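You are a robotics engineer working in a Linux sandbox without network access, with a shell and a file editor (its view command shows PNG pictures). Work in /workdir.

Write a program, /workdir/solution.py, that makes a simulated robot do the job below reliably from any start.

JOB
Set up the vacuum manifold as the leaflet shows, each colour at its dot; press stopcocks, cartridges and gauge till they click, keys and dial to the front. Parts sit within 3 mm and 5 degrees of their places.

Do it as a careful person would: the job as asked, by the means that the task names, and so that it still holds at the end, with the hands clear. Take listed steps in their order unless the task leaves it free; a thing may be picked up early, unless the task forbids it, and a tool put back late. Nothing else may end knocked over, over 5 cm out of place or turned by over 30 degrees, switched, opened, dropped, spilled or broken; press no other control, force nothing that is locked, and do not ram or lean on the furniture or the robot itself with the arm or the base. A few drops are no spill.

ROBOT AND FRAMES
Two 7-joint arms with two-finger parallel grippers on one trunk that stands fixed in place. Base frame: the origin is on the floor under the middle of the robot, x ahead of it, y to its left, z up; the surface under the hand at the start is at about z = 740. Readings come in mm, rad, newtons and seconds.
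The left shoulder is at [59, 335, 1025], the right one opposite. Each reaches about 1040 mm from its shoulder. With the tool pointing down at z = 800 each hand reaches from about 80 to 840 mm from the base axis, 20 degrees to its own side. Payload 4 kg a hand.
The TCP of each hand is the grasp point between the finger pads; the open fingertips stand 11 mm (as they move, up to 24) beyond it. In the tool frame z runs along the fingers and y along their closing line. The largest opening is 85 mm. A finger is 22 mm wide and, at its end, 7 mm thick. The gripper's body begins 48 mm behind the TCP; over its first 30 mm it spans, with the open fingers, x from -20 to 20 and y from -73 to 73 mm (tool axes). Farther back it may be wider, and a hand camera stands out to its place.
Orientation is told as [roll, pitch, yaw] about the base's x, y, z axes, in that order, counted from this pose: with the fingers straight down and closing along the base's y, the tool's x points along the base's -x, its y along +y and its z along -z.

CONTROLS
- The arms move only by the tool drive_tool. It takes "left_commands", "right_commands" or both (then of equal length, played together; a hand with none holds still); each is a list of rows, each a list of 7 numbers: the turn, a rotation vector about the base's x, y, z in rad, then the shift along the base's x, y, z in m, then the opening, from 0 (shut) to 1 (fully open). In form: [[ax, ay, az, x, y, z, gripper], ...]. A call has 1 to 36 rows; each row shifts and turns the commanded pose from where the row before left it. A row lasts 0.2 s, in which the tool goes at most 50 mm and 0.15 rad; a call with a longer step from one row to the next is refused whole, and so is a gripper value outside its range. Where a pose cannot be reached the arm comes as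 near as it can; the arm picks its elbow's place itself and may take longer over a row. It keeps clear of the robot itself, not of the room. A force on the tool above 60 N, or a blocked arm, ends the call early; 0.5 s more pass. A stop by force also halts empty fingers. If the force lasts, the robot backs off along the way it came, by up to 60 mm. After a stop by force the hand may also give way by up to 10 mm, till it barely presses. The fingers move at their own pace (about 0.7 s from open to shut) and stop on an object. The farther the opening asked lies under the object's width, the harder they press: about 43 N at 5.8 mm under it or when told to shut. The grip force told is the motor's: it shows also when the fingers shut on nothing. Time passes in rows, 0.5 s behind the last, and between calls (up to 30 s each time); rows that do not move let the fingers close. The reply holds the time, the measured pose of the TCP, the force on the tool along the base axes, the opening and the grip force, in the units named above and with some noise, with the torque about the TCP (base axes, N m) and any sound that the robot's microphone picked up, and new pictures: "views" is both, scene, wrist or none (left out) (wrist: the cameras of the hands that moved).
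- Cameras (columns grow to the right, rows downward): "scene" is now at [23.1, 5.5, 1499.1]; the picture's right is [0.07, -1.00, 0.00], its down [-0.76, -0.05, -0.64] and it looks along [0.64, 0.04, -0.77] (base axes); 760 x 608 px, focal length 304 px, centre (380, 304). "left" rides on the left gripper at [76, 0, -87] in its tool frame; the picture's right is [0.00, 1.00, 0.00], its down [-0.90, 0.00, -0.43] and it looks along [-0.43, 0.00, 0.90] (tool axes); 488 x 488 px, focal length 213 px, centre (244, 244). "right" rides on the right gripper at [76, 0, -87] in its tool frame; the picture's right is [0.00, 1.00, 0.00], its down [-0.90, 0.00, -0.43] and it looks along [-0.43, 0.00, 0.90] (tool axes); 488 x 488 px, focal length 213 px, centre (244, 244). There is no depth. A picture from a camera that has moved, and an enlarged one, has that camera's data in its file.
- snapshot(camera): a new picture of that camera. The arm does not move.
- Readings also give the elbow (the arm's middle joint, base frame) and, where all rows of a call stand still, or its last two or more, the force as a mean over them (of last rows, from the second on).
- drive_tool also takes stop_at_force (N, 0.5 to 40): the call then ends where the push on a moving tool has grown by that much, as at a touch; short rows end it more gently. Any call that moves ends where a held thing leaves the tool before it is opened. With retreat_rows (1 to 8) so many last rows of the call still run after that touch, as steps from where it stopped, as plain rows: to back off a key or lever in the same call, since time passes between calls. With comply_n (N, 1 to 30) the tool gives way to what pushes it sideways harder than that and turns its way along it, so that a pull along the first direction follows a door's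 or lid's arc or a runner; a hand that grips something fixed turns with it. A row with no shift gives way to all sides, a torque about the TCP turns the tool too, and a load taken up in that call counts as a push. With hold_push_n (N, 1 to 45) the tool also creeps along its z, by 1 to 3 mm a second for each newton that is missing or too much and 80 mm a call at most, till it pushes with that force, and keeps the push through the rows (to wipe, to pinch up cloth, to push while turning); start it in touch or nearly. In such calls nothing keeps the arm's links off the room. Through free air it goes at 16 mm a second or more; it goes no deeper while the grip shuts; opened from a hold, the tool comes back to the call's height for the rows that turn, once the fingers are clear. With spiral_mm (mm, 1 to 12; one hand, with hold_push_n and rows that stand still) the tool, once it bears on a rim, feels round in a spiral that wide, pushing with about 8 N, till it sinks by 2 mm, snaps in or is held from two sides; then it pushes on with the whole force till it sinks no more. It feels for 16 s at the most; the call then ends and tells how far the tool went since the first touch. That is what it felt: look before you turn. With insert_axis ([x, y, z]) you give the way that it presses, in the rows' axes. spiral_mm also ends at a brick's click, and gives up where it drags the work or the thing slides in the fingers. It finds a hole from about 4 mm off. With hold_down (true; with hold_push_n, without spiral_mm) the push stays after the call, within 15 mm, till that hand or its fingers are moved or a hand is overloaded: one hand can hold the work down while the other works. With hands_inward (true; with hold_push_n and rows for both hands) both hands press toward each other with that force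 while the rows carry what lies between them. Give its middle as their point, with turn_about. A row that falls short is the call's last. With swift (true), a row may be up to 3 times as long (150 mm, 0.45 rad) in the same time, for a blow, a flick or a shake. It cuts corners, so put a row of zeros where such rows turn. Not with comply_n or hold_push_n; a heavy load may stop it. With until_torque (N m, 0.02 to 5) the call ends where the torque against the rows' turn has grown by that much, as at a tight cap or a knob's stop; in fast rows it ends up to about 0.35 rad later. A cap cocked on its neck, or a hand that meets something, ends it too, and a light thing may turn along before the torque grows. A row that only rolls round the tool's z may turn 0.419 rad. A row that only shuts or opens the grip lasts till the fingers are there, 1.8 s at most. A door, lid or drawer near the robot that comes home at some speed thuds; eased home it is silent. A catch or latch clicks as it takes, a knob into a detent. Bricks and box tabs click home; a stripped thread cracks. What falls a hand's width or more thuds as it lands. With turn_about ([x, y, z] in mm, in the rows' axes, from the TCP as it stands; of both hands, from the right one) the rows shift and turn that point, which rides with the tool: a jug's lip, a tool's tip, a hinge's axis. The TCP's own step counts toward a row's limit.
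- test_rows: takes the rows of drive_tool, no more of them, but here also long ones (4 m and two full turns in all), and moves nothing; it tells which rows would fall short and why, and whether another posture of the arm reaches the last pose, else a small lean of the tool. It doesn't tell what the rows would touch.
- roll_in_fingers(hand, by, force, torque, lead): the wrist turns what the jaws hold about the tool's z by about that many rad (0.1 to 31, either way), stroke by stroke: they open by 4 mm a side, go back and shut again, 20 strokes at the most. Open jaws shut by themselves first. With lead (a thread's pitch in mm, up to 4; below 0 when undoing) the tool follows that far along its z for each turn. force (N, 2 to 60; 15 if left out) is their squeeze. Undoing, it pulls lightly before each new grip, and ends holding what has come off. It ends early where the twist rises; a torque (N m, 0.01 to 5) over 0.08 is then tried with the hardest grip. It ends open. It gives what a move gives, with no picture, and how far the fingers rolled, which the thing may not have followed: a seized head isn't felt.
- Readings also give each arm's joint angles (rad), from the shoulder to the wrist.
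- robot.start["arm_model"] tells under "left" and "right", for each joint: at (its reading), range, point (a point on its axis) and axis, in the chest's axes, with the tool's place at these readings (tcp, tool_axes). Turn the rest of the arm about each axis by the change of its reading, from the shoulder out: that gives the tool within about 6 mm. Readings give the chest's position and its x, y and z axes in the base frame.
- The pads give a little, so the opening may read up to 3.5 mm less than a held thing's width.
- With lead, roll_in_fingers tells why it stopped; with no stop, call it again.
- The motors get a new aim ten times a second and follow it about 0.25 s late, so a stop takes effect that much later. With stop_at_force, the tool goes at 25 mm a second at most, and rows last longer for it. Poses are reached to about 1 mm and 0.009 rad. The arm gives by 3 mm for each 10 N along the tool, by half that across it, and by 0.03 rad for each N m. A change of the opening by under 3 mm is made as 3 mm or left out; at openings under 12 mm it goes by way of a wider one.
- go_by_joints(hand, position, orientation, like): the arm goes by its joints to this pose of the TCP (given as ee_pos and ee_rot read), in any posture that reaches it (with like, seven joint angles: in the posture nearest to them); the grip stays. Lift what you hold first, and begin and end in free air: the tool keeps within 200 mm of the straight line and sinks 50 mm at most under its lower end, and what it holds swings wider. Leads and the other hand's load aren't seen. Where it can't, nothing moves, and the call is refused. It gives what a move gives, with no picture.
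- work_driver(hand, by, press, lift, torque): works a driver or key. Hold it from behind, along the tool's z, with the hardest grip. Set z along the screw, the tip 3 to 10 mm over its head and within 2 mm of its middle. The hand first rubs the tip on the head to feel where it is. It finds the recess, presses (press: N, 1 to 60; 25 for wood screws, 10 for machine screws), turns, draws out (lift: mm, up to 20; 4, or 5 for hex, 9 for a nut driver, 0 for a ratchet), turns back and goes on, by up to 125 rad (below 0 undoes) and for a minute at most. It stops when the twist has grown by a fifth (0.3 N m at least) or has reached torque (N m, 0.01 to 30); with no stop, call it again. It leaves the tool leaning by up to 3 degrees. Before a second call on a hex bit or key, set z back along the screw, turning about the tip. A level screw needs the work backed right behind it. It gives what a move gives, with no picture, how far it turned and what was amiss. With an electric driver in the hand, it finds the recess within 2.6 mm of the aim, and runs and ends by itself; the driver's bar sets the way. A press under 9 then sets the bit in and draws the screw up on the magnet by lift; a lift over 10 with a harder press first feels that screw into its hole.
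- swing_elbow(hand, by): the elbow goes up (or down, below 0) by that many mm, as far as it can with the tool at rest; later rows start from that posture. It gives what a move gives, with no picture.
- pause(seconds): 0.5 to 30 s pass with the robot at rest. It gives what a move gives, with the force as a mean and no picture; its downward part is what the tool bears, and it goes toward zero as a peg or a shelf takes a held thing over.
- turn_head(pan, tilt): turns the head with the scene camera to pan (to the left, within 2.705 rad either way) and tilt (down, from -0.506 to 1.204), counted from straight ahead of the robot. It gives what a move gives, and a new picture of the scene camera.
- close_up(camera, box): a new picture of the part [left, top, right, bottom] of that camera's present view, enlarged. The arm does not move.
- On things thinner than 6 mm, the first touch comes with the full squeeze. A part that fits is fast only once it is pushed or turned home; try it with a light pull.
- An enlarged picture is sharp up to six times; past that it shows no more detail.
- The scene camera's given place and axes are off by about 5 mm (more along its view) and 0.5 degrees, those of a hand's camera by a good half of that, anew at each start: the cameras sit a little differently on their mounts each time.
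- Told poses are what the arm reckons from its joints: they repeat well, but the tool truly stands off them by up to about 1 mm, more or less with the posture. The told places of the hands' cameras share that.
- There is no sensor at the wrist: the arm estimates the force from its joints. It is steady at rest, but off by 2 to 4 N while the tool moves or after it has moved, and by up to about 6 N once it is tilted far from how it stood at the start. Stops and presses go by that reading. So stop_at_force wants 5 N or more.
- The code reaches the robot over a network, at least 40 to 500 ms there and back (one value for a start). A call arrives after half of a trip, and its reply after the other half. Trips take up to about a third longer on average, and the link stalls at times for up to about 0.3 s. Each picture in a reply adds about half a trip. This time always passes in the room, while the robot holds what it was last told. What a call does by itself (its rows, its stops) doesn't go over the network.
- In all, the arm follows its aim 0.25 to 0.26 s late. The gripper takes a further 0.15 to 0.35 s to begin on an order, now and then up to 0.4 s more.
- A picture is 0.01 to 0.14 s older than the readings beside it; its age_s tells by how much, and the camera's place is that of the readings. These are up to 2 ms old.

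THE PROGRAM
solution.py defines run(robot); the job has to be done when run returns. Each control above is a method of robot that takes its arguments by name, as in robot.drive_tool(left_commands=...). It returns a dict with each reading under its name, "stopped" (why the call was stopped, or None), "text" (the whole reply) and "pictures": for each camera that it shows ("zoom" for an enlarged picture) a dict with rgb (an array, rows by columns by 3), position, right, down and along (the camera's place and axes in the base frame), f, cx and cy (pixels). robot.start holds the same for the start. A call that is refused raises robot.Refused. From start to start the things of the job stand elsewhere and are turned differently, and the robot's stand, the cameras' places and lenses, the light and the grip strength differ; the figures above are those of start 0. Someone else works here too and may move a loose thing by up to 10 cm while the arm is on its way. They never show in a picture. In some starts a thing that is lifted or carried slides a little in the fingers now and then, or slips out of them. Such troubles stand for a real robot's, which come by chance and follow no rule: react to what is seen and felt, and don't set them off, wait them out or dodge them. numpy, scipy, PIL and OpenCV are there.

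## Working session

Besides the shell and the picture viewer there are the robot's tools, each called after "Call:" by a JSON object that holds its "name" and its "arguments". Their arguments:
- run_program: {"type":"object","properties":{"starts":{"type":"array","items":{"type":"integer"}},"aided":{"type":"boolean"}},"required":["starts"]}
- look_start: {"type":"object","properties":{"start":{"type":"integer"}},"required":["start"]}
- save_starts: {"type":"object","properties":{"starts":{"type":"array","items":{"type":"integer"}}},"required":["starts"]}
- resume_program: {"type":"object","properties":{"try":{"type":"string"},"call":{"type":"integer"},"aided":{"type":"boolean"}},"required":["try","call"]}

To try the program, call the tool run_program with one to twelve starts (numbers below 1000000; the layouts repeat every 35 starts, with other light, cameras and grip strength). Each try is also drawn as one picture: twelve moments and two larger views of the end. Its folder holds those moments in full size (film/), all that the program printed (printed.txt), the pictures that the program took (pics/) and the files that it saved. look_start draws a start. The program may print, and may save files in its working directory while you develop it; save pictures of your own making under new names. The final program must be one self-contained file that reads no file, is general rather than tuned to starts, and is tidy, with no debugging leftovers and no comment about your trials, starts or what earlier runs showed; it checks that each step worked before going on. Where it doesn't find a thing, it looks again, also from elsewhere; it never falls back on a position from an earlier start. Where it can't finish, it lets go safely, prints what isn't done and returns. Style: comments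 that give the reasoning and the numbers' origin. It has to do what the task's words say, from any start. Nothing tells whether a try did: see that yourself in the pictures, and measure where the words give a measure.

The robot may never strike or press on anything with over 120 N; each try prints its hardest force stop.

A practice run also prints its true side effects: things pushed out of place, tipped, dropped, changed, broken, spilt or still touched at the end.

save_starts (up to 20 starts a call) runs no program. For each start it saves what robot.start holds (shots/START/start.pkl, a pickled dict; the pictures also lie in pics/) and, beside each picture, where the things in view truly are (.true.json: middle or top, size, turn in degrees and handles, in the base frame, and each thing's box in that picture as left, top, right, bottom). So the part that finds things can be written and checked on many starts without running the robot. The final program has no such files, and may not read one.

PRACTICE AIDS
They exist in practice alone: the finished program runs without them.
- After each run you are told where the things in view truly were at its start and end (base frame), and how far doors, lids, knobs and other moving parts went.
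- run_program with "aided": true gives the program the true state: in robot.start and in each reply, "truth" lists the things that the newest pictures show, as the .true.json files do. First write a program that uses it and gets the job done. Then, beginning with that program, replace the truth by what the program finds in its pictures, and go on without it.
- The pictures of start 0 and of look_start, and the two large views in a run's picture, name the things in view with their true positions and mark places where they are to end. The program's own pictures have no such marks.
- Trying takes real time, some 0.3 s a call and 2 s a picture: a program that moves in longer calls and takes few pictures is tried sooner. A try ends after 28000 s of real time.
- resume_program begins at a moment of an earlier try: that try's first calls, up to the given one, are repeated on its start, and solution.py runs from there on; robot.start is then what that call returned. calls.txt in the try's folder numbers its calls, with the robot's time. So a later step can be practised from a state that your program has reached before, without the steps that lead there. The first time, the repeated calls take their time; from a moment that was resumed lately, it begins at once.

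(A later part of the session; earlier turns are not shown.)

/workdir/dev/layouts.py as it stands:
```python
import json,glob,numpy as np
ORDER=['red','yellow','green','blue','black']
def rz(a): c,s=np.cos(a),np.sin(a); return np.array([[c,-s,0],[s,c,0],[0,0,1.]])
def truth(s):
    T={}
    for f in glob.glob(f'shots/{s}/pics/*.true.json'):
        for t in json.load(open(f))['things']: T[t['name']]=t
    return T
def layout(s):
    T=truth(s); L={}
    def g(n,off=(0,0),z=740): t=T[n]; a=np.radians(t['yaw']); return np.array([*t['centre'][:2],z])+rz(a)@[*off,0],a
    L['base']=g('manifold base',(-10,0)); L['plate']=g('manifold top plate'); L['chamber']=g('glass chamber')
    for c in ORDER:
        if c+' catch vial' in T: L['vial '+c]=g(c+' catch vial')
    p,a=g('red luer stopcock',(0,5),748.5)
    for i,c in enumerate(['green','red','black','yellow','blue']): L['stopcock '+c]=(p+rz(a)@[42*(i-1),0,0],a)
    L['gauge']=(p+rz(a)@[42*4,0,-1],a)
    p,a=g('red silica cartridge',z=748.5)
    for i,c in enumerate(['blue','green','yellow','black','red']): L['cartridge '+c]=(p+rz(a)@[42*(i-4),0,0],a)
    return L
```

```bash
cd /workdir && cat src/d_plan.py src/e_hand.py
```

```text
# ------------------------------------------------------------------ planning

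DOWN = spin(np.pi, Y)                       # the tool with its fingers down, closing along y
UPPER_ARM, FOREARM, WRIST_TO_TCP = 421, 314, 310        # from the robot's arm model
LENS = (76, 0, -87)                         # the hand's camera in the tool's frame


def wrist_of(tools):
    return origin(tools) - WRIST_TO_TCP * tools[..., :3, 2]


def posture(shoulder, tools):
    """For an arm with its elbow up: the wrist as seen from the shoulder, the wrist's bend, and
    the last joint's twist, which is 0 with the camera on the outer side."""
    wrist = wrist_of(tools) - shoulder
    stretch, way = norm(wrist)[..., None], unit(wrist)
    cosine = np.clip((FOREARM ** 2 + stretch ** 2 - UPPER_ARM ** 2) / (2 * FOREARM * stretch), -1, 1)
    forearm = way * cosine - unit(Z - way * way[..., 2:]) * np.sqrt(1 - cosine ** 2)
    x, y, z = (dot(forearm, tools[..., :3, i]) for i in range(3))
    return wrist, np.arccos(np.clip(z, -1, 1)), np.arctan2(y, x)


def strain(shoulder, tools):
    """A cost that is 0 in easy postures and infinite past the limits of fine control: an arm
    all but straight, a wrist over the shoulder, near the trunk or unbent, a joint at its end."""
    wrist, bend, twist = posture(shoulder, tools)
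    excess = np.maximum(0, [(value - easy) / (limit - easy) for value, easy, limit in (
        (norm(wrist), 640, 715), (norm(wrist[..., :2]), 400, 320), (wrist[..., 0], 280, 180),
        (bend, 0.7, 0.45), (bend, 1.6, 1.9), (abs(twist), rad(90), rad(145)),
        (tilt(tools @ DOWN), 0, rad(61)))])
    return np.where(excess.max(0) > 1, np.inf, 2 * (excess ** 2).sum(0))


def between(shoulder, start, end):
    """Poses on a way that swings the wrist round the shoulder, and that turns the last joint
    the way it can go, which need not be the shorter one."""
    ends = np.array([start, end])
    wrist, _, twist = posture(shoulder, ends)
    bearing = np.arctan2(wrist[:, 1], wrist[:, 0])
    local = spin(-bearing) @ attitude(ends)
    lean = unit(np.cross(-Z, local[:, :3, 2])) * tilt(local @ DOWN)[:, None]
    yaw = heading(pose(turn=-lean) @ local)
    values = np.c_[bearing, norm(wrist[:, :2]), origin(ends)[:, 2], twist + wrapped(yaw - twist), lean]
    count = 2 + int(max(norm(origin(end) - origin(start)) / 35, abs(np.diff(values[:, 3]))[0] / 0.1,
                        norm(rotvec(inv(start) @ end)) / 0.1))
    bearing, radius, height, yaw, *lean = np.linspace(*values, count).T
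    turns = spin(bearing) @ pose(turn=np.transpose(lean)) @ spin(yaw) @ spin(np.pi, X)
    spots = (shoulder + radius[:, None] * spin(bearing)[:, :3, 0] + WRIST_TO_TCP * turns[:, :3, 2])
    return pose(np.c_[spots[:, :2], height]) @ turns


def pinches(width, bearings, leans, depth):
    """Tool poses that pinch the z axis, with the fingertips' lowest corner at height 0.
    A leaning pad is set so that the axis enters it within `depth` of that height."""
    side = np.where(leans < 0, -1.0, 1.0)[:, None]
    aside = np.minimum(11 * np.cos(leans), depth / np.maximum(np.tan(abs(leans)), 1e-6))[:, None]
    corner = -11 * side * X + finger_reach(width) * Z
    tools = pose(side * aside * X) @ spin(leans, Y) @ DOWN @ pose(-corner)
    return (spin(bearings)[:, None] @ tools).reshape(-1, 4, 4)


ACROSS, ALONG, ANY_WAY = rad([0, 180]), rad([90, 270]), circle(24)
LEANS = rad(np.arange(-52.5, 53, 7.5))
# `spot` is where the fingertips end, in the part's frame: as deep as leaves them clear of its
# seat. `widths` are the opening when holding and when coming or going.
Grip = namedtuple('Grip', 'spot widths bearings cost leans depth', defaults=(0, LEANS, 2))
GRIPS = {
    'vial': [Grip((0, 0, 28), (18, 26), ANY_WAY), Grip((0, 0, 38), (18, 26), ANY_WAY, 1)],
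    'chamber': [Grip((x, 0, 45), (58, 66), ACROSS, abs(x) / 15) for x in (0, -20, 20, -40, 40)],
    'plate': [Grip((x, 0, 6.8), (58, 66), ACROSS, abs(x) / 15) for x in (0, -20, 20, -40, 40)] + [
        Grip((STATION['blue'], 0, 18.8), (13, 21), ANY_WAY, 4)],
    # The key is too narrow to bear a pad. The fingers go beside it, and open only so far as
    # the next station leaves room; else they take the collar above it.
    'stopcock': [Grip((0, 0, 12), (13.6, 18.5), ALONG), Grip((0, 0, 25.8), (13.6, 21), ANY_WAY, 6, depth=0.5)],
    'gauge': [Grip((0, 0, 32), (16, 24), ACROSS), Grip((0, 0, 33), (44, 52), ALONG, 2)],
    # From a lean of 30 degrees on, the pads pass under the flange and hold the barrel along
    # 20 mm. Held by its flange, a cartridge swings.
    'cartridge': [Grip((0, 0, 15), (15, 27), ANY_WAY, 0, LEANS[abs(LEANS) > rad(29)], 5.5),
                  Grip((0, 0, 45), (20.8, 28), ANY_WAY, 5)]}
# Tool poses in a part's frame, with the widths and the cost of each.
Options = namedtuple('Options', 'tools widths costs')


def gathered(groups):
    """Options from groups of (tool poses, their common widths, their common cost)."""
    return Options(np.concatenate([tools for tools, _, _ in groups]),
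                   [widths for tools, widths, _ in groups for _ in tools],
                   np.array([cost for tools, _, cost in groups for _ in tools], float))


@lru_cache
def upright_grasps(kind):
    tools, widths, costs = gathered([
        (pose(grip.spot) @ pinches(grip.widths[0], grip.bearings, grip.leans, grip.depth),
         grip.widths, grip.cost) for grip in GRIPS[kind]])
    # The camera should see the part's foot, which the gauge's case hides up to 35 degrees.
    slant = np.arccos(unit(carry(tools, [LENS])[:, 0])[:, 2])
    need = {'gauge': 38, 'plate': 0, 'chamber': 0}.get(kind, 25)
    return Options(tools, widths, costs + np.clip((rad(need) - slant) / rad(12), 0, 1.5))


def pokes(thing):
    """Ways to press on a part's top: flat with shut fingers, or else with the edge of the
    fingertips, held 6 mm apart so that they bear on the rim and not in the bore."""
    return gathered([(raised(pinches(width, ANY_WAY, rad(leans), depth), thing.height), (width, width), cost)
                     for width, leans, depth, cost in ((0, [0], 1, 0), (6, [-30, -15, 15, 30], 0, 2))])


def grasps(thing):
    return upright_grasps(thing.kind)


@lru_cache
def hand_skin(*widths):
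    """Points on the fingers and on the rest of the hand, at all these openings."""
    return (np.vstack([fingers_shape(width).skin(4) for width in widths]),
            wrist_shape(max(widths)).skin(13))


class Heights:
    """Maps of how high things stand, each grown sideways by a margin. A hand that is above them
    can also come and go straight down and up."""

    MARGINS = (2, 4, 8, 15, 25)
    CORNER, SIZE = np.array([100, -700]), np.array([1100, 1600])

    def __init__(self, shape, leaflet):
        self.to_leaflet = inv(leaflet.at)
        self.maps = {m: np.full(self.SIZE[::-1], TABLE_Z, np.float32) for m in self.MARGINS}
        for corners in sorted(shape.corners(), key=lambda c: c[:, 2].max()):
            hull = cv2.convexHull(np.rint((corners[:, :2] - self.CORNER) * 16).astype(np.int32))
            for margin, heights in self.maps.items():
                cv2.fillConvexPoly(heights, hull, corners[:, 2].max(), shift=4)
                cv2.polylines(heights, [hull], True, corners[:, 2].max(), 2 * margin - 1, shift=4)

    def lift(self, points, margin):
        """How far these points have to rise to be above everything."""
        cell = np.clip(np.rint(points[..., :2] - self.CORNER), 0, self.SIZE - 1).astype(int)
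        # The leaflet's slope is carried on sideways, 80 mm farther back, to fence off the wall
        # and what stands along it.
        x, y, _ = np.moveaxis(carry(self.to_leaflet, points), -1, 0)
        slope = TABLE_Z + (y + margin + 5 - 80 * (abs(x) > 216 + margin)) / np.tan(LEAFLET_LEAN)
        ground = np.maximum(self.maps[margin][cell[..., 1], cell[..., 0]], slope)
        return (ground - points[..., 2]).max(-1)

    def crowding(self, tool, widths):
        """A cost for how close the hand comes to other things while it shuts or opens."""
        fingers, wrist = (carry(tool, skin) for skin in hand_skin(*widths))
        for near, far, cost in zip(self.MARGINS, self.MARGINS[1:], (np.inf, 3, 1.2, 0.4)):
            if self.lift(fingers, near) > -1.2 or self.lift(wrist, far) > -5:
                return cost
        return 0


Plan = namedtuple('Plan', 'cost hand grasp widths goal')


def best_plan(hand, heights, start, goals, options, penalty=0):
    """The cheapest grasp and goal to take a part from `start` (None if it is in the hand).
    Crowding is slow to work out, so it is added in the order of the other costs."""
    tools, widths, costs = options
    total = costs + strain(hand.shoulder, goals[:, None] @ tools) + np.reshape(penalty, (-1, 1))
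    if start is not None:
        total += strain(hand.shoulder, start @ tools)
    best, known = Plan(np.inf, hand, None, None, None), {}
    for g, t in zip(*np.unravel_index(np.argsort(total, axis=None), total.shape)):
        cost = total[g, t]
        if cost >= best.cost:
            break
        for at in (start, goals[g]):
            if at is not None and cost < best.cost:
                tool = at @ tools[t]
                key = (tool.round(2) + 0.0).tobytes(), widths[t]
                if key not in known:
                    known[key] = heights.crowding(tool, widths[t])
                cost += known[key]
        if cost < best.cost:
            best = Plan(cost, hand, tools[t], widths[t], g)
    return best

# --------------------------------------------------------------------- hands

class Trouble(Exception):
    """A step did not work. The room's model is left so that it can be tried again."""


class Link:
    """Calls the robot, and keeps its latest readings and the clicks that it has heard."""

    def __init__(self, robot):
        self.robot, self.readings, self.clicks = robot, dict(robot.start), 0

    def __call__(self, control, **arguments):
        try:
            reply = getattr(self.robot, control)(**arguments)
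        except self.robot.Refused as refusal:
            raise Trouble(f'{control} was refused: {refusal}') from refusal
        self.readings.update(reply)
        self.clicks += any(line.startswith('heard') and ('snap' in line or 'click' in line)
                           for line in reply['text'].splitlines())
        return reply


class Hand:
    FULL_WIDTH = 85
    GIVE = 0.7          # mm that the arm yields for each newton, as measured pressing down

    def __init__(self, link, side):
        self.link, self.side = link, side
        self.sign = 1 if side == 'left' else -1
        self.shoulder = np.array([59, 335 * self.sign, 1025])
        self.camera = Camera(shift=3, turn=0.35)
        self.lens = View(link.readings['pictures'][side], self.camera, None)
        self.eye = inv(self.at) @ self.lens.told
        self.opening = self.FULL_WIDTH
        # The thing held, its pose in the tool's frame, the openings that hold it and that let
        # it go, and how far off that pose it seemed to the camera when it was taken.
        self.load = self.hold = self.widths = self.seeming = None
        # Out of the other hand's way, out of the head's view, and short of the side wall.
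        spot, yaw = ((380, 560, 1000), 215) if side == 'left' else ((420, -330, 1000), 180)
        self.rest = pose(spot, rad(yaw) * Z) @ DOWN

    def reading(self, name):
        return np.array(self.link.readings[f'{self.side}_{name}'], float)

    @property
    def at(self):
        turn = Rotation.from_euler('xyz', self.reading('ee_rot')).as_rotvec()
        return pose(self.reading('ee_pos'), turn) @ DOWN

    @property
    def width(self):
        return float(self.reading('grip_width'))

    @property
    def force(self):
        return self.reading('contact_force')

    @property
    def rolls(self):
        """Whether the fingers hold a stopcock's or port's round stem, which they don't square."""
        return self.width < 14.5

    @property
    def shape(self):
        return fingers_shape(self.width) + wrist_shape(self.width)

    def rows(self, poses, step=45):
        """Rows that lead through these poses, by at most `step` mm and 0.14 rad a row."""
        rows = []
        for a, b in zip(poses, poses[1:]):
            turn, shift = rotvec(b @ inv(a)), origin(b) - origin(a)
            count = int(max(norm(shift) / step, norm(turn) / 0.14)) + 1
            rows += [[*(turn / count), *(shift / count / 1000), self.opening / self.FULL_WIDTH]] * count
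        return rows

    def drive(self, rows, **options):
        """Plays the rows; tells why they were cut short, if they were."""
        stopped = None
        while rows and not stopped:
            commands = {f'{self.side}_commands': np.array(rows[:36]).tolist()}
            stopped = self.link('drive_tool', views='none', **commands, **options)['stopped']
            rows = rows[36:]
        if self.load:
            self.load.at = self.at @ self.hold
            if self.width < self.widths[0] / 3 or 'left the tool' in (stopped or ''):
                thing, self.load = self.load, None
                thing.found = False
                raise Trouble(f'the {thing.name} slipped out of the fingers')
        return stopped

    def take(self, thing, widths):
        self.load, self.hold, self.widths = thing, inv(self.at) @ thing.at, widths
        thing.host = None

    def shift(self, by, step=45, **options):
        return self.drive(self.rows([np.eye(4), pose(by)], step), **options)

    def settle(self, goal, tries=3):
        """Closes in on a pose nearby. The motors' aims come in steps of 1 mm and 0.5 degrees,
        so half of that is as near as it is sure to get."""
        for _ in range(tries):
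            miss = origin(goal) - origin(self.at)
            if max(*abs(miss[:2]), abs(miss[2]) / 2) < 0.55 and norm(rotvec(goal @ inv(self.at))) < 0.01:
                return
            if self.drive(self.rows([self.at, goal], 20)):
                raise Trouble(f'the {self.side} hand was stopped')
        if norm(origin(goal) - origin(self.at)) > 2.5:
            raise Trouble(f'the {self.side} hand does not get there')

    def grip(self, opening):
        self.opening = min(opening, self.FULL_WIDTH)
        self.shift((0, 0, 0))

    def unload(self, free):
        """Backs off till the push is gone; `free` is the force read before the touch."""
        for _ in range(4):
            push = (self.force - free)[2]
            if push < 3:
                return
            self.shift(0.9 * self.GIVE * push * Z, 8)

    def wiggle(self, radius):
        """Bears down with about 9 N while it goes twice round a small circle, and eases off."""
        turn = np.arange(17) * np.pi / 4
        way = np.c_[radius * np.cos(turn), radius * np.sin(turn), np.maximum(-3 * np.arange(17), -12)]
        start = origin(self.at)
        aim = origin(self.at) if self.drive(self.rows(pose([0 * Z, *way, way[-1] * Z]))) else start + way[-1] * Z
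        self.shift((origin(self.at) - aim) * Z, 8)

    def press(self, free, most, lowest):
        """Pushes down by about 4 N at a time till something clicks, the push is at its most,
        or the hand is under the height `lowest`; then backs off. Tells whether it clicked."""
        clicks, start, aim = self.link.clicks, origin(self.at), origin(self.at)
        for _ in range(25):
            push, at = self.force - free, origin(self.at)
            if self.link.clicks > clicks or push[2] > most or at[2] < lowest:
                break
            # The arm swerves under load, which shows as a side force or as a drift; both are
            # steered against, to keep the push straight.
            step = np.append((0.15 * push + 0.6 * (start - at))[:2], -3)
            aim = origin(self.at) if self.shift(step, 3) else aim + step
        self.shift(origin(self.at) - aim, 8)
        self.unload(free)
        return self.link.clicks > clicks

    def unwind(self):
        """The last joint starts near one end of its range; this brings it to the middle."""
        spot = np.maximum(origin(self.at), (-np.inf, -np.inf, 1000))
        bearing = np.arctan2(*(spot - self.shoulder)[1::-1])
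        self.link('go_by_joints', hand=self.side, position=spot.tolist(),
                  orientation=[0, 0, float(wrapped(bearing + np.pi))],
                  like=[float(-self.sign * bearing), 0.5, 0, 1.5, 0, 1.2, 0])

    def raise_elbow(self):
        """The elbow drifts sideways as the hand turns; the planning counts on it being up."""
        way = unit(wrist_of(self.at) - self.shoulder)
        elbow = self.reading('elbow') - self.shoulder
        if abs(unit(elbow - way * (elbow @ way)) @ unit(np.cross(way, Z))) > np.sin(rad(20)):
            self.link('swing_elbow', hand=self.side, by=150)

    def picture(self, points=None):
        """The whole view, or the square that holds these points, enlarged up to three times."""
        if points is None:
            return self.link('snapshot', camera=self.side)['pictures'][self.side]
        self.lens.told = self.at @ self.eye
        q, full = self.lens.pixel(points), self.lens.size.min()
        side = int(np.clip(np.ptp(q, axis=0).max(), full / 3, full))
        corner = np.clip((q.min(0) + q.max(0) - side) / 2, 0, full - side).astype(int)
        frame = [*corner.tolist(), *(corner + side).tolist()]
        return self.link('close_up', camera=self.side, box=frame)['pictures']['zoom']
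```

```bash
cd /workdir && cat src/f_room.py
```

```text
# ---------------------------------------------------------------------- room

# A thing counts as found from this colour score and this share of its edges on. Right matches
# come to about twice as much; wrong ones fail at least one of the two.
SURE_SCORE, SURE_EDGES = 0.2, 0.45


def level(at, slide=6, turn=5):
    """The freedom of something that stands at a known height."""
    return freedom(at, [slide * X, slide * Y], [rad(turn) * Z])


class Room:
    """Knows where everything is, keeps that up to date, and moves the hands through it."""

    def __init__(self, link):
        self.link = link
        self.hands = [Hand(link, side) for side in ('left', 'right')]
        self.camera = Camera(shift=6, turn=0.5)
        self.base, self.plate = Thing('base', base_shape()), Thing('plate', plate_shape())
        self.chamber, self.gauge = Thing('chamber', chamber_shape()), Thing('gauge', gauge_shape())
        self.leaflet = Thing('leaflet', leaflet_shape())
        self.racks = [Thing('rack', rack_shape(length)) for length in (273, 242)]
        self.vials, self.stopcocks, self.cartridges = (
            [Thing(kind, shape(colour), colour) for colour in COLOURS] for kind, shape in (
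                ('vial', vial_shape), ('stopcock', stopcock_shape), ('cartridge', cartridge_shape)))
        # In the order in which they are looked for: what is found can't be taken for the rest.
        self.things = [self.base, self.plate, self.leaflet, *self.racks, self.gauge,
                       *self.stopcocks, *self.cartridges, self.chamber, *self.vials]

    # ---- the model

    def solids(self, without=()):
        return union(t.placed for t in self.things if t.known and t not in without)

    def stack(self, thing):
        """The thing with all that stands in it."""
        return [thing] + [t for t in self.things if t.found and t.host and t.host.rests_on(thing)]

    def move(self, thing, to):
        change = to @ inv(thing.at)
        for member in self.stack(thing):
            member.at = change @ member.at

    def whole(self, thing):
        """A stand-in that has the shape of the thing's whole stack."""
        shape = union(t.shape.moved(inv(thing.at) @ t.at) for t in self.stack(thing))
        stand_in = Thing(thing.kind, shape, thing.colour, thing.at)
        stand_in.host = thing.host
        return stand_in

    def holder(self, thing):
        return next((hand for hand in self.hands if hand.load is thing), None)

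    def heights(self, hand, without=()):
        other = self.hands[hand is self.hands[0]]
        return Heights(self.solids([hand.load, *without]) + other.shape.moved(other.rest),
                       self.leaflet)

    # ---- moving

    def clear_height(self, hand, heights, tools, *openings):
        """How far the hand with its load has to rise from these poses to pass over everything."""
        points = np.vstack(hand_skin(round(hand.width), *openings))
        if hand.load:
            points = np.vstack([points, carry(hand.hold, hand.load.shape.skin(6))])
        return heights.lift(carry(tools, points), 15) + 15

    def travel(self, hand, goal, opening=None):
        """Goes straight up, across at a clear height and straight down."""
        other = self.hands[hand is self.hands[0]]
        if goal is not hand.rest and norm(origin(other.at) - origin(other.rest)) > 20:
            self.travel(other, other.rest)
        way = between(hand.shoulder, hand.at, goal)
        opening = hand.opening if opening is None else opening
        lift = self.clear_height(hand, self.heights(hand), way, opening or round(hand.width))
        cruise = np.max((way[:, 2, 3] + lift)[lift > 0], initial=0)
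        if cruise > 1150:
            raise Trouble(f'there is no way for the {hand.side} hand')
        way[:, 2, 3] = np.maximum(way[:, 2, 3], cruise)
        # The arm rounds corners off, so it waits a row at each.
        step = 30 if hand.load else 45
        rows = hand.rows([hand.at, way[0], way[0]], step)
        hand.opening = opening
        stopped = hand.drive(rows + hand.rows([*way, way[-1], goal], step))
        if stopped or norm(origin(hand.at) - origin(goal)) > 10:
            raise Trouble(f'the {hand.side} hand did not get there ({stopped})')
        hand.raise_elbow()

    def park(self):
        for hand in sorted(self.hands, key=lambda h: -norm(origin(h.at) - origin(h.rest))):
            if norm(origin(hand.at) - origin(hand.rest)) > 20:
                self.travel(hand, hand.rest)

    # ---- looking

    def view(self, hand, points=None):
        picture = hand.picture(points)
        return View(picture, hand.camera, hand.shape.moved(hand.at)).balance(self.solids())

    def overview(self):
        """The table as the head sees it, enlarged four times, put together from six tiles."""
        self.park()
        tiles = [[self.link('close_up', camera='scene', box=[u, v, u + 190, v + 152])['pictures']['zoom']
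                  for u in (95, 285, 475)] for v in (140, 292)]
        picture = dict(tiles[0][0], rgb=np.vstack([np.hstack([t['rgb'] for t in row]) for row in tiles]))
        blind = union(hand.shape.moved(hand.at) for hand in self.hands)
        return View(picture, self.camera, blind).balance(self.solids())

    def viewpoint(self, hand, thing, attitudes):
        """(cost, tool pose) for a good look at a thing: near, in the clear part of the picture,
        and from about 40 degrees off the vertical, since a vial's band shows only from the side."""
        middle, reach = thing.middle, 140 + 0.4 * thing.size
        spots = np.vstack([grid(middle + height * Z, 150, 50) for height in (60, 100, 140, 180)])
        tools = (pose(spots)[:, None] @ attitudes).reshape(-1, 4, 4)
        eyes = tools @ hand.eye
        sight = middle - origin(eyes)
        right, down, along = (dot(sight, eyes[:, :3, i]) for i in range(3))
        slant = np.arccos(-unit(sight)[:, 2])
        along = np.maximum(along, 1)
        cost = (strain(hand.shoulder, tools) + ((norm(sight) - reach) / 50) ** 2
                + ((slant - rad(38)) / rad(8 if thing.kind == 'vial' else 14)) ** 2
                + (right / along / 0.4) ** 2 + ((down / along + 0.2) / 0.25) ** 2)
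        heights, skin = self.heights(hand), thing.placed.skin(thing.size / 8)
        others = self.solids([hand.load, *self.stack(thing)])
        load = hand.load.shape.moved(hand.hold) if hand.load else union([])
        best = np.inf, None
        for i in np.argsort(cost)[:80]:
            if cost[i] >= best[0]:
                break
            if self.clear_height(hand, heights, tools[i], hand.FULL_WIDTH) <= 0:
                rays = skin - origin(eyes[i])
                screens = others + load.moved(tools[i])
                hidden = screens.cast(origin(eyes[i]), unit(rays))[0] < norm(rays) - 3
                best = min(best, (cost[i] + 8 * hidden.mean(), tools[i]), key=lambda b: b[0])
        return best

    def look_at(self, thing, hand=None, twists=(-60, 0, 60)):
        """Takes a hand to where it sees the thing well; gives that hand."""
        options = []
        for hand in [hand] if hand else self.hands:
            outward = spin(np.arctan2(*(thing.middle - hand.shoulder)[1::-1]))
            attitudes = np.array([outward @ spin(rad(lean), Y) @ spin(rad(180 + twist)) @ DOWN
                                  for lean in (15, 0, -15, -30, -45) for twist in twists])
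            options.append((*self.viewpoint(hand, thing, attitudes), hand))
        _, tool, hand = min(options, key=lambda option: option[0])
        if tool is None:
            raise Trouble(f'there is no view of the {thing.name}')
        self.travel(hand, tool)
        return hand

    def trial(self, view, thing, motions, reach):
        """(share of edges found, pose) of a fit that starts up to `reach` mm off."""
        copy = Thing(thing.kind, thing.shape, thing.colour, thing.at)
        span = int(np.clip(reach * view.scale(thing.middle), 4, 30))
        shares = fit([view], {copy: motions}, self.solids([thing]),
                     spans=(span, span, max(span // 2, 4), 4, 3))
        return shares[copy], copy.at

    def measure(self, view, thing, motions, reach=3, least=SURE_EDGES):
        """Moves the thing to where it fits the view; tells whether it does."""
        share, at = self.trial(view, thing, motions, reach)
        if share > least:
            self.move(thing, at)
        return share > least

    def spot(self, view, thing, stances, places, step, least=(SURE_SCORE, SURE_EDGES)):
        """Searches by colours, then fits the edges; tells whether the thing was found."""
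        before, labels = thing.at, view.unexplained(self.solids(self.stack(thing)))
        score, at = search(view, labels, self.whole(thing), stances, places, step)
        if score < least[0]:
            return False
        self.move(thing, at)
        found, thing.found = thing.found, True
        if self.measure(view, thing, level(at), 2 + thing.size / 30, least[1]):
            return True
        self.move(thing, before)
        thing.found = found
        return False

    def track(self, view, thing, radius):
        """Looks for a thing within this distance of where it was: by its edges alone, which
        also works where it shows only in part, and unless that fits well, by its colours too."""
        share, at = self.trial(view, thing, level(thing.at), min(radius, 3 + thing.size / 60))
        if share < 0.8 and self.spot(view, thing, [attitude(thing.at)], grid(origin(thing.at), radius, 2),
                                     2, least=(0.1, max(share, SURE_EDGES))):
            return True
        if share > SURE_EDGES:
            self.move(thing, at)
        return share > SURE_EDGES

    def review(self, view):
        """Marks as lost whatever this view shows to be gone from its place."""
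        for thing in self.things:
            if thing.found and not thing.host and not self.holder(thing) and view.shows(thing):
                labels = view.unexplained(self.solids(self.stack(thing)))
                score, _ = matches(view, labels, self.whole(thing), [attitude(thing.at)],
                                   grid(origin(thing.at), 6, 1.5))[0]
                thing.found = score > -0.2

    def find(self, view, thing):
        """Looks all over the table for a thing that stands on it."""
        step = 3 if thing.size < 100 else 6
        places = grid(np.append(WORK_AREA.mean(0), TABLE_Z), 700, step)
        stances = spin(np.zeros(1) if thing.kind in ROUND else circle(60))
        if thing is self.leaflet:
            places, stances = places + 200 * X, spin(rad(np.arange(-120, -59, 3)))
        places = places[(in_work_area(places) | (thing is self.leaflet))
                        & view.inside(view.pixel(places))]
        if thing is not self.leaflet and self.leaflet.found:
            free = Heights(self.solids(), self.leaflet).lift(places[:, None], 2) < 1
            places = places[free]
        return len(places) > 0 and self.spot(view, thing, stances, places, step)

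    def fill_rack(self, view, rack, parts):
        """Tells which of these parts is in which of the rack's slots, by their colours."""
        slots = pose(np.outer(SLOTS[parts[0].kind], X) + (RACK_TOP - ENTRY[parts[0].kind]) * Z)
        labels = view.unexplained(self.solids([rack, *parts]))
        for part in parts:
            part.host = rack
        scores = np.array([[matches(view, labels, part, [attitude(rack.at)], grid(origin(at), 5, 1), 1)[0][0]
                            for at in rack.at @ slots] for part in parts])
        for i, k in zip(*linear_sum_assignment(-scores)):
            if scores[i, k] > SURE_SCORE:
                parts[i].home = Seat(rack, slots[k], turns=24)
                parts[i].at, parts[i].found = parts[i].home.at, True

    def take_stock(self, view):
        """Looks in this view for all that is not known."""
        for thing in self.things:
            if thing.found:
                continue
            if thing is self.racks[0] and self.gauge.home is None:
                # The long rack is told from the short one, and end from end, by its gauge.
                seat = pose((*SLOTS['gauge'], 0, RACK_TOP - ENTRY['gauge']))
                pair = Thing('rack', thing.shape + self.gauge.shape.moved(seat))
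                thing.found, thing.at = self.find(view, pair), pair.at
            elif thing.kind in PUSH_FITS and thing.home is None:
                rack = self.racks[thing.kind == 'cartridge']
                if rack.found:
                    self.fill_rack(view, rack, [t for t in self.things
                                                if t.kind == thing.kind and t.home is None])
            else:
                self.find(view, thing)

    def missing(self):
        return [thing for thing in self.things if not thing.found]

    def survey(self):
        """Finds all that is not known: with the head, then from the hands. Gives the head's view."""
        overview = self.overview()
        self.review(overview)
        self.take_stock(overview)
        for x, y in ((480, 420), (740, 420), (740, 150), (480, 150), (480, -180), (740, -180)):
            if not self.missing():
                break
            hand = self.look_at(Thing('table', rod(130, (0, 1), 'any'), at=pose((x, y, TABLE_Z))))
            self.take_stock(self.view(hand))
        if self.missing():
            raise Trouble('not found: ' + ', '.join(thing.name for thing in self.missing()))
        return overview

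    def calibrate(self, overview):
        """Works out how the three cameras sit. Seen with a hand turned three ways, the base
        seems to wander by that camera's offset; the fit stops that. Tells whether it worked."""
        views, seen = [overview], []
        for hand, twist in itertools.product(self.hands, (-75, 0, 75)):
            self.look_at(self.base, hand, [twist])
            views.append(self.view(hand, self.base.placed.corners().reshape(-1, 3)))
            before = self.base.at
            if not self.spot(views[-1], self.base, [attitude(before)], grid(origin(before), 30, 2), 2,
                             least=(SURE_SCORE, 0.2)):
                return False
            if not seen:
                # Most of the head camera's error shows as one shift of the whole table.
                shift, self.base.at = pose(origin(self.base.at) - origin(before)), before
                self.camera.mount = inv(overview.told) @ shift @ overview.at
                for thing in self.things:
                    thing.at = shift @ thing.at
            seen.append(origin(self.base.at))
        if np.ptp(seen, axis=0).max() > 15:
            return False
        marks = {thing: Thing(thing.kind, thing.shape, at=thing.at)
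                 for thing in (self.base, self.plate, *self.racks)}
        shares = fit(views, {mark: level(mark.at) for mark in marks.values()}, self.solids(marks),
                     [self.camera] + [hand.camera for hand in self.hands], spans=(14, 10, 6, 4, 3))
        for thing, mark in marks.items():
            self.move(thing, mark.at)
        for thing in (self.leaflet, self.chamber, *self.vials):
            self.track(overview, thing, 10)
        return shares[marks[self.base]] > SURE_EDGES
```

```bash
cd /workdir && cat src/g_job.py; cat dev/debug.py dev/tplan.py dev/lib.py dev/ov.py
```

```text
# ----------------------------------------------------------------------- job

ATTEMPTS = 6        # for each part


class Job:
    def __init__(self, robot):
        self.link = Link(robot)
        self.room = room = Room(self.link)
        # The leaflet's steps 2 to 7. Step 1 only shows the base, which stays where it stands.
        self.steps = [
            {t: Seat(room.base, pose((STATION[t.colour], 0, 21)), turns=24) for t in room.vials},
            {room.chamber: Seat(room.base, pose((0, 0, 14)), turns=2)},
            {room.plate: Seat(room.chamber, pose((0, 0, 65)))},
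            {t: Seat(room.plate, pose((STATION[t.colour], 0, 19)), clicks=True) for t in room.stopcocks},
            {room.gauge: Seat(room.plate, pose((GAUGE_STATION, 0, 19.5)), clicks=True)},
            {t: Seat(host, pose((0, 0, 25)), turns=24, clicks=True)
             for t, host in zip(room.cartridges, room.stopcocks)}]
        self.done = []

    def prepare(self):
        room = self.room
        for hand in room.hands:
            hand.unwind()
        for hand in room.hands:
            hand.drive(hand.rows(between(hand.shoulder, hand.at, hand.rest)))
            hand.raise_elbow()
        self.link('turn_head', pan=0.14, tilt=0.9)      # to the middle of the work area
        for _ in range(3):
            if room.calibrate(room.survey()):
                return
            room.base.found = False
        raise Trouble('the cameras do not agree on where the base is')

    # ---- choosing

    def choose(self, thing, goals, penalty=0):
        """The best plan to take a part to one of these poses, from where it is or as it is held."""
        room = self.room
        if hand := room.holder(thing):
            held = gathered([(inv(hand.hold)[None], hand.widths, 0)])
            return best_plan(hand, room.heights(hand), None, goals, held, penalty)
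        return min((best_plan(hand, room.heights(hand, [thing]), thing.at, goals, grasps(thing), penalty)
                    for hand in room.hands), key=lambda plan: plan.cost)

    def stopovers(self, thing, seat):
        """Places to set a part down and take it anew, and what the second leg would cost."""
        room = self.room
        if thing.home:
            slots = {t.home for t in room.things if t.kind == thing.kind
                     and (t is thing or t.host is not t.home.host)}
            seats = [Seat(slot.host, slot.local @ spin(a)) for slot in slots for a in circle(12)]
        else:
            # Between the things that stand on it there is sure to be table.
            hull = cv2.convexHull(room.solids().corners()[..., :2].reshape(-1, 2).astype(np.float32))
            spots = [p for p in grid(origin(room.base.at), 400, 50)
                     if cv2.pointPolygonTest(hull, tuple(p[:2]), True) > thing.size / 4]
            poses = (pose(spots)[:, None] @ spin(circle(1 if thing.kind in ROUND else 8))).reshape(-1, 4, 4)
            heights = room.heights(room.hands[0], [thing])
            seats = [Seat(None, at) for at in
                     poses[heights.lift(carry(poses, thing.shape.skin(15)), 25) < 1]]
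        tools, _, costs = upright_grasps(thing.kind)
        starts = np.array([s.at for s in seats]).reshape(-1, 1, 4, 4)
        onward = np.min([(costs + strain(h.shoulder, starts @ tools)
                          + strain(h.shoulder, seat.poses[:, None] @ tools).min(0)).min(1)
                         for h in room.hands], 0)
        return seats, onward

    def plan(self, thing, seat):
        """A plan and the seat that it leads to: the part's own, or else a stopover."""
        direct = self.choose(thing, seat.poses)
        if direct.cost > 7:
            seats, onward = self.stopovers(thing, seat)
            relay = self.choose(thing, np.array([s.at for s in seats]).reshape(-1, 4, 4), onward + 3)
            if relay.cost < direct.cost:
                return relay, seats[relay.goal]
        if np.isinf(direct.cost):
            raise Trouble(f'there is no way to take the {thing.name}')
        return direct, seat

    # ---- taking

    def pick(self, thing, seat):
        """Takes the part up, in a way that suits this seat."""
        room = self.room
        plan, _ = self.plan(thing, seat)
        self.glance(plan.hand, thing, thing.at @ plan.grasp, plan.widths[1])
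        plan, _ = self.plan(thing, seat)
        hand, heights = plan.hand, room.heights(plan.hand)
        tool = thing.at @ plan.grasp
        above = heights.lift(carry(tool, np.vstack(hand_skin(*plan.widths))), 8) + 12
        room.travel(hand, raised(tool, above), plan.widths[1])
        # A last look, from where the arm's own error is nearly that of the grasp.
        view = room.view(hand, self.around(thing))
        if view.shows(thing) and not room.track(view, thing, 6):
            raise Trouble(f'the {thing.name} is not where it was')
        tool = thing.at @ plan.grasp
        hand.settle(raised(tool, above))
        if hand.shift((origin(tool) - origin(hand.at)) * Z, 5, stop_at_force=10):
            hand.shift(above * Z)
            raise Trouble(f'the fingers met something over the {thing.name}')
        hand.settle(tool, tries=2)
        hand.grip(0)
        if abs(hand.width - plan.widths[0] + 0.3) > 2.5:
            width = hand.width
            hand.grip(max(width + 5, plan.widths[1]))
            hand.shift(above * Z, 20)
            raise Trouble(f'the fingers shut to {width} mm, which is not the {thing.name}')
        # The fingers have centred the part and squared it; its height is still that of its seat.
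        hold = inv(hand.at) @ thing.at
        squared = spin(rotvec(hand.at @ inv(thing.at @ plan.grasp))[2] * (not hand.rolls))
        thing.at = hand.at @ pose(-origin(hold @ plan.grasp)[1] * Y) @ hold @ squared
        view = room.view(hand, self.around(thing))
        room.measure(view, thing, level(thing.at, 1, 4 if hand.rolls else 0.1))
        hand.take(thing, plan.widths)
        hand.seeming = inv(thing.at) @ self.slid(hand, view, 4, 5, reach=2)[1]
        hand.shift((ENTRY[thing.kind] + 5) * Z, 6)

    def around(self, *things, margin=15):
        """Points that frame these things with some room to spare."""
        return np.vstack([thing.middle + (thing.size / 2 + margin) * np.vstack([np.eye(3), -np.eye(3)])
                          for thing in things])

    def glance(self, hand, thing, tool, opening=None):
        """Measures a thing, and checks on all else in view, with the hand already turned as it
        is in `tool`. If the thing is not there, it looks once more from elsewhere."""
        room = self.room
        _, tool = room.viewpoint(hand, thing, attitude(tool)[None])
        for tool in (tool, None):
            if tool is None:
                room.look_at(thing, hand)
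            else:
                room.travel(hand, tool, opening)
            view = room.view(hand)
            room.review(view)
            if room.missing():
                break
            if room.track(view, thing, 12):
                return
        else:
            thing.root.found = False
        raise Trouble('moved: ' + ', '.join(thing.name for thing in room.missing()))

    # ---- putting

    def sight(self, hand, seat):
        """Measures the part in the hand and its seat in one picture, so that the camera's error
        drops out of the difference."""
        room, thing = self.room, hand.load
        mark = Thing('seat', rod(30, (0, 1), 'any'), at=raised(seat.at, ENTRY[thing.kind]))
        view = room.view(hand, self.around(thing, mark))
        if seat.frame and thing is not room.plate and not room.track(view, seat.frame, 5):
            self.glance(hand, seat.frame, hand.at)
            return
        self.follow(hand, view)

    def slid(self, hand, view, slide, swing, reach):
        """A fit of the part in the hand, which may have slid along the pads by about so many mm
        and swung about their closing line by about so many degrees."""
        thing, (x, y, z) = hand.load, hand.at[:3, :3].T
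        motions = freedom(thing.at, [slide * x, 0.3 * y, slide * z],
                          [rad(swing) * y, rad(2 * hand.rolls) * thing.at[:3, 2]],
                          carry(hand.at, (0, 0, 12)))
        return self.room.trial(view, thing, motions, reach)

    def follow(self, hand, view):
        """Keeps track of the part in the hand. Its depth shows poorly, so it is compared with
        how it seemed when it was taken, and a slide is believed only if it fits clearly better."""
        thing = hand.load
        thing.at = hand.at @ hand.hold @ hand.seeming
        share, at = self.slid(hand, view, 0.3, 0.4, reach=1.5)
        wide_share, wide = self.slid(hand, view, 4, 5, reach=7)
        if max(share, wide_share) > SURE_EDGES:
            hand.hold = inv(hand.at) @ (wide if wide_share > share + 0.1 else at) @ inv(hand.seeming)
        thing.at = hand.at @ hand.hold

    def approach(self, hand, seat):
        """Brings the part to 4 mm over its seat's mouth, looking twice on the way."""
        room, thing = self.room, hand.load
        for _ in range(3):
            plan = self.choose(thing, seat.poses)
            if np.isinf(plan.cost):
                raise Trouble(f'the {thing.name} does not go to its place held like this')
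            goal = seat.poses[plan.goal]
            if seat.frame and thing is room.plate:      # from above, it hides its seat
                self.glance(hand, seat.frame, goal @ plan.grasp)
            above = room.clear_height(hand, room.heights(hand), goal @ plan.grasp)
            room.travel(hand, raised(goal @ plan.grasp, above))
            self.sight(hand, seat)
            if norm(origin(seat.at) - origin(goal)) < 8:
                break
        else:
            raise Trouble(f'the place of the {thing.name} keeps moving')
        entry = ENTRY[thing.kind] if seat.host else 0
        hand.settle(raised(seat.nearest(thing.at) @ inv(hand.hold), above), tries=2)
        if hand.shift((entry + 4 - above) * Z, 5, stop_at_force=10):
            hand.shift(20 * Z)
            raise Trouble(f'the {thing.name} met something on its way down')
        self.sight(hand, seat)

    def enter(self, hand, seat):
        """Lowers the part into its seat; where it catches on the rim, the hand feels round.
        A push fit is then pressed as hard as the grip allows."""
        thing, clicks = hand.load, self.link.clicks
        entry = ENTRY[thing.kind] if seat.host else 0
        tool = seat.nearest(thing.at) @ inv(hand.hold)
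        seated = tool[2, 3]
        hand.settle(raised(tool, entry + 3))
        free = hand.force
        # Aimed 5 mm too deep, the soft arm bears on the seat, or on the rim, with a few newtons.
        hand.shift((seated - 5 - hand.at[2, 3]) * Z, 2, stop_at_force=8)
        swings = thing.kind == 'cartridge' and hand.width > 18
        if seat.clicks and hand.at[2, 3] > seated + 2.5:
            hand.wiggle(2.5 if swings else 1.5)     # a tip sticks on its socket's tapered mouth
        # Till it clicks, a cartridge stands 3.3 mm proud.
        inside = seated + (4.8 if thing.kind == 'cartridge' else 3)
        if seat.host and self.link.clicks == clicks and hand.at[2, 3] > inside:
            hand.shift((0, 0, 0), hold_push_n=10, spiral_mm=4, insert_axis=[0, 0, -1])
            hand.unload(free)
            if hand.at[2, 3] > max(inside, seated + entry / 2):
                hand.shift((entry + 5) * Z, 10)
                raise Trouble(f'the {thing.name} does not go in')
            if swings:
                hand.settle(pose((origin(tool) - origin(hand.at)) * (1, 1, 0)) @ hand.at)
        if seat.clicks and self.link.clicks == clicks:
            # The pads slip at about 30 N, and on the cartridge's narrow flange much sooner.
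            hand.press(free, 12 if swings else 26, seated - 3)
        hand.unload(free)

    def place(self, hand, seat):
        """Puts the part in and lets go."""
        thing = hand.load
        self.approach(hand, seat)
        self.enter(hand, seat)
        hand.load, thing.host, thing.at = None, seat.host, seat.nearest(thing.at)
        if thing.kind == 'chamber' and seat.host:
            thing.at = seat.at      # it is the same both ways round; the plate's seat is not
        hand.grip(hand.widths[1])
        hand.shift(max(self.room.clear_height(hand, self.room.heights(hand), hand.at), 10) * Z, 12)

    def push_home(self, thing, seat):
        """Presses on the part's top with the fingertips; tells whether it clicked."""
        room = self.room
        plan = min((best_plan(hand, room.heights(hand, [thing]), None, seat.at[None], pokes(thing))
                    for hand in room.hands), key=lambda plan: plan.cost)
        if np.isinf(plan.cost):
            raise Trouble(f'there is no way to press on the {thing.name}')
        hand = plan.hand
        room.travel(hand, raised(seat.at @ plan.grasp, 20), plan.widths[0])
        room.track(room.view(hand, self.around(thing, margin=40)), seat.frame, 5)
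        tool = seat.at @ plan.grasp
        hand.settle(raised(tool, 10))
        free, clicks = hand.force, self.link.clicks
        hand.shift(-15 * Z, 2, stop_at_force=8)
        if self.link.clicks == clicks:
            hand.press(free, 50, tool[2, 3] - 4)    # push fits take 45 N at the most
        hand.shift(20 * Z, 10)
        return self.link.clicks > clicks

    def check(self, hand, thing, seat):
        """Measures how the part sits; the job allows 3 mm and 5 degrees."""
        room = self.room
        view = room.view(room.look_at(thing, hand), self.around(thing))
        room.track(view, seat.frame, 5)
        loose = freedom(thing.at, [0.5 * X, 0.5 * Y, 3 * Z], rad([2 * X, 2 * Y, 5 * Z]))
        if not room.measure(view, thing, loose, reach=4):
            print(f'the {thing.name} does not show in its place')
        error = inv(seat.nearest(thing.at)) @ thing.at
        turn = tilt(error) if thing.kind in ROUND else norm(rotvec(error))
        print(thing.name, origin(error).round(1), np.degrees(rotvec(error)).round(1), np.degrees(turn).round(1))
        thing.at = seat.nearest(thing.at)

    def install(self, thing, seat):
        room = self.room
        for _ in range(ATTEMPTS):
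            try:
                if room.missing():
                    room.survey()
                if not room.holder(thing):
                    self.pick(thing, seat)
                (_, hand, *_), bound = self.plan(thing, seat)
                clicks = self.link.clicks
                self.place(hand, bound)
                if bound is seat:
                    if seat.clicks and self.link.clicks == clicks:
                        print(thing.name, 'pushed', self.push_home(thing, seat))
                    self.check(hand, thing, seat)
                    return
            except Trouble as trouble:
                print(trouble)
        raise Trouble(f'gave up on the {thing.name}')

    def work(self):
        self.prepare()
        for step in self.steps:
            # Within a step the order is free: the easiest part first makes room for the others.
            while todo := [thing for thing in step if thing not in self.done]:
                thing = min(todo, key=lambda t: self.choose(t, step[t].poses).cost)
                self.install(thing, step[thing])
                self.done.append(thing)


def run(robot):
    job = Job(robot)
    try:
        job.work()
    except Trouble as trouble:
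        print(trouble)
    job.room.park()


# ---- development hooks
import pickle, time, os, traceback
np.set_printoptions(precision=2, suppress=True, linewidth=220)
_log = open('log.txt', 'w', buffering=1)
_n = [0]
def L(*a): print(*a, file=_log)
_print = print
def print(*a, **k):
    _print(*a, **k)
    if 'file' not in k: _print('>>>', *a, file=_log)
_call = Link.__call__
_truth = []
def _true(t):
    if not _truth: return ''
    things = _truth[0].get('things', _truth[0]) if isinstance(_truth[0], dict) else _truth[0]
    for u in things:
        w = u['name'].split()
        if w[-1] == t.kind and (t.colour is None or w[0] == t.colour):
            e = t.middle - u['centre']
            return f"| err {e.round(1)} yaw {0 if t.kind in ROUND else np.degrees(wrapped(heading(t.at) - rad(u['yaw']))):.0f} tilt {np.degrees(tilt(t.at)):.0f}/{u['tilt']}"
    return ''
def _logged(self, control, **k):
    _n[0] += 1
    r = _call(self, control, **k)
    side = k.get('hand') or ('left' if 'left_commands' in k else 'right' if 'right_commands' in k else None)
    if side:
        rows = np.array(k.get(side + '_commands', [[0] * 7]))
        extra = [l for l in r['text'].split('\n') if l and not l.startswith(('left', 'right', 'chest', 'head', 'clock'))]
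        L(_n[0], f"t{r['clock']:.0f}", side[0], control[:5], len(rows), (rows[:, 3:6].sum(0) * 1000).round(1), 'at', r[side + '_ee_pos'], 'F', r[side + '_contact_force'], 'w', r[side + '_grip_width'], r[side + '_grip_force'], *( ['q', r[side + '_joint angles']] if len(rows) > 12 else []), *extra)
    else: L(_n[0], control, k)
    if 'truth' in r and r.get('pictures'): _truth[:] = [r['truth']]
    return r
Link.__call__ = _logged
_fit = fit
os.makedirs('ov', exist_ok=True)
_k = [0]
def fit(views, loose, others, cameras=(), **k):
    before = {t: t.at for t in loose}
    q = _fit(views, loose, others, cameras, **k)
    for t in loose:
        L('   fit', t.name, f'q{q[t]:.2f}', 'd', (origin(t.at) - origin(before[t])).round(1), np.degrees(rotvec(t.at @ inv(before[t]))).round(1), 'at', origin(t.at).round(1), np.degrees(heading(t.at)).round(1), _true(t))
    for c in cameras: L('   mount', origin(c.mount), np.degrees(rotvec(c.mount)))
    if len(views) == 1:
        v = views[0]
        if not hasattr(v, 'canvas'): v.canvas = np.clip(v.rgb[..., ::-1], 0, 255).astype(np.uint8).copy(); v.number = _n[0]
        for t in loose:
            P, *_ = edges(v, t, others, 3)
            for p in v.pixel(P): cv2.circle(v.canvas, tuple(np.round(p).astype(int).tolist()), 1, (255, 0, 255) if q[t] > SURE_EDGES else (0, 0, 255), -1)
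        cv2.imwrite(f'ov/{v.number:03d}.jpg', v.canvas)
    return q
_vinit, _balance, _rinit = View.__init__, View.balance, Room.__init__
_room = []
def _ri(self, link): _rinit(self, link); _room.append(self)
def _vi(self, picture, camera, blind): _vinit(self, picture, camera, blind); self.picture = picture
def _bal(self, scene):
    _balance(self, scene)
    self.canvas = np.clip(self.rgb[..., ::-1], 0, 255).astype(np.uint8).copy(); self.number = _n[0]
    cv2.imwrite(f'ov/{self.number:03d}.jpg', self.canvas)
    room = _room[0]
    pickle.dump(dict(picture=dict(self.picture, rgb=cv2.imencode('.jpg', self.picture['rgb'], [cv2.IMWRITE_JPEG_QUALITY, 97, cv2.IMWRITE_JPEG_SAMPLING_FACTOR, cv2.IMWRITE_JPEG_SAMPLING_FACTOR_444])[1]), mount=self.camera.mount, gain=self.camera.gain, blind=self.blind.fields(),
                     things=[(t.at if t.found else None, room.things.index(t.host) if t.host else None) for t in room.things], tools=[h.at for h in room.hands]), open(f'ov/{self.number:03d}.pkl', 'wb'))
    return self
View.__init__, View.balance, Room.__init__ = _vi, _bal, _ri
_search = search
def search(view, labels, thing, stances, places, step):
    s, at = _search(view, labels, thing, stances, places, step)
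    L('   search', thing.name, len(places), f'{s:.2f}', origin(at).round(1))
    return s, at
def _wrap(cls, name):
    f = getattr(cls, name)
    def g(self, *a, **k):
        L(f'== {name}', *[x.name if isinstance(x, Thing) else x.side for x in a if isinstance(x, (Thing, Hand))], f'cpu{time.process_time():.0f}')
        r = f(self, *a, **k)
        if name == 'plan': L('   plan', r[0].hand.side, f'cost {r[0].cost:.1f} width {r[0].widths} lean {np.degrees(tilt(r[0].grasp @ DOWN)):.0f}', 'direct' if r[1] is a[1] else 'relay')
        return r
    setattr(cls, name, g)
for _c, _names in ((Job, 'install pick plan approach enter push_home check'), (Hand, 'press wiggle'), (Room, 'survey calibrate')):
    for _name in _names.split(): _wrap(_c, _name)
_run = run
def run(robot):
    try: _run(robot)
    except Exception: print(traceback.format_exc())
from lib import *
from layouts import layout
import time
H=namedtuple('H','side shoulder')
hands=[H('left',np.array([59,335,1025.])),H('right',np.array([59,-335,1025.]))]
# the way between two poses must begin and end on them
rng=np.random.default_rng(0)
a=pose((500,100,850))@spin(2.)@spin(.4,Y)@DOWN; b=pose((700,400,800))@spin(-2.)@spin(-.3,X)@DOWN
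p=between(hands[0].shoulder,a,b); print(abs(p[0]-a).max(),abs(p[-1]-b).max(),len(p),np.degrees(posture(hands[0].shoulder,p)[2]).round())
for s in map(int,sys.argv[1:]):
    L=layout(s); T={}; t0=time.time()
    for k,(p,a) in L.items():
        kind,*c=k.split(); T[k]=Thing(kind,globals()[kind+'_shape'](*c),*c,at=pose(p,a*Z))
    T['gauge'].at=T['gauge'].at@pose((2,0,0))
    T['r1']=Thing('rack',rack_shape(273),at=T['stopcock green'].at@pose((100.2,0,-8.5)))
    T['r2']=Thing('rack',rack_shape(242),at=T['cartridge yellow'].at@pose((0,0,-8.5)))
    leaf=Thing('leaflet',leaflet_shape(),at=pose((max(p[0] for k,(p,a) in L.items() if abs(p[1])<200)+45,50,740),-np.pi/2*Z))
    seats=[('vial '+c,Seat(T['base'],pose((STATION[c],0,21)),24)) for c in COLOURS if 'vial '+c in T]+[('chamber',Seat(T['base'],pose((0,0,14)),2)),('plate',Seat(T['base'],pose((0,0,79))))]
    seats+=[('stopcock '+c,Seat(T['plate'],pose((STATION[c],0,19)))) for c in COLOURS]+[('gauge',Seat(T['plate'],pose((90,0,19.5))))]+[('cartridge '+c,Seat(T['stopcock '+c],pose((0,0,25)),24)) for c in COLOURS]
    out=[]
    for k,seat in seats:
        t=T[k]; h=Heights(union(u.placed for u in T.values() if u is not t),leaf)
        p=min((best_plan(x,h,t.at,seat.poses,grasps(t)) for x in hands),key=lambda p:p.cost)
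        if np.isfinite(p.cost): out.append(f'{k[0]}{p.hand.side[0].upper()}{p.cost:.0f}/{np.degrees(tilt(p.grasp@DOWN)):.0f}'+('' if p.widths==GRIPS[t.kind][0].widths else '*')); t.at=seat.poses[p.goal]
        else: out.append(k+' NONE'); t.at=seat.at
    print(s,' '.join(out),f'{time.time()-t0:.0f}s')
import sys,glob
sys.path.insert(0,'/workdir/dev')
for f in sorted(glob.glob('/workdir/src/*.py')): exec(compile(open(f).read(),f,'exec'))
from PIL import Image
np.set_printoptions(precision=2,suppress=True,linewidth=200)
def toolpose(r,h): return pose(r[h+'_ee_pos'],Rotation.from_euler('xyz',r[h+'_ee_rot']).as_rotvec())@spin(np.pi,Y)
def handshape(r,h): w=r[h+'_grip_width']; return (fingers_shape(w)+wrist_shape(w)).moved(toolpose(r,h))
LAB=RGB.copy(); LAB[PAINT['glass']]=(0,255,255); LAB[PAINT['grey']]=(150,150,200); LAB[PAINT['any']]=(255,0,255); LAB[PAINT['white']]=255; LAB[PAINT['black']]=0
def drawn(view,things,scale=1,others=None):
    im=cv2.resize(np.clip(view.rgb,0,255).astype(np.uint8),None,fx=scale,fy=scale,interpolation=cv2.INTER_CUBIC)
    for t in things:
        if not t.known: continue
        rest=union([view.blind]+[u.placed for u in things if u is not t and u.known])
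        P,*_=edges(view,t,rest,3)
        for p in view.pixel(P): cv2.circle(im,tuple(np.round((p+.5)*scale-.5).astype(int)),1,(255,0,255),-1)
    return im
def sheet(ims,cols,out='/tmp/m.png'):
    h=max(i.shape[0] for i in ims); w=max(i.shape[1] for i in ims); M=np.zeros((h*-(-len(ims)//cols),w*cols,3),np.uint8)
    for k,i in enumerate(ims): M[k//cols*h:k//cols*h+i.shape[0],k%cols*w:k%cols*w+i.shape[1]]=i
    Image.fromarray(M).save(out)
def saved(run,n):
    "the view and the room as they were at call n of a run"
    import pickle
    d=pickle.load(open(glob.glob(f'/workdir/runs/{run}*/ov/{n:03d}.pkl')[0],'rb'))
    class Rb: Refused=Exception; start=pickle.load(open('/workdir/shots/0/start.pkl','rb'))
    room=Room(Link(Rb)); cam=Camera(3,.3); cam.mount,cam.gain=d['mount'],d['gain']
    for t,(at,h) in zip(room.things,d['things']): t.found=at is not None and at[2,3]>0; t.at=np.eye(4) if at is None else at; t.host=None if h is None else room.things[h]
    room.tools=d['tools']; room.by={t.name:t for t in room.things}
    return View(dict(d['picture'],rgb=cv2.imdecode(d['picture']['rgb'],1)),cam,Shape(*d['blind'])).balance(room.solids()),room
import sys,glob
sys.path.insert(0,'/workdir/dev')
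from mont import mont
import os
if os.path.exists("/tmp/m.png"): os.remove("/tmp/m.png")
d=glob.glob(f'/workdir/runs/{sys.argv[1]}*')[0]
fs=[(glob.glob(f'{d}/ov/{int(n):03d}.jpg')+glob.glob(f'{d}/pics/{int(n):03d}_*.png'))[0] for n in sys.argv[2:]]
mont(fs,'/tmp/m.png',min(4,len(fs)),488)
```

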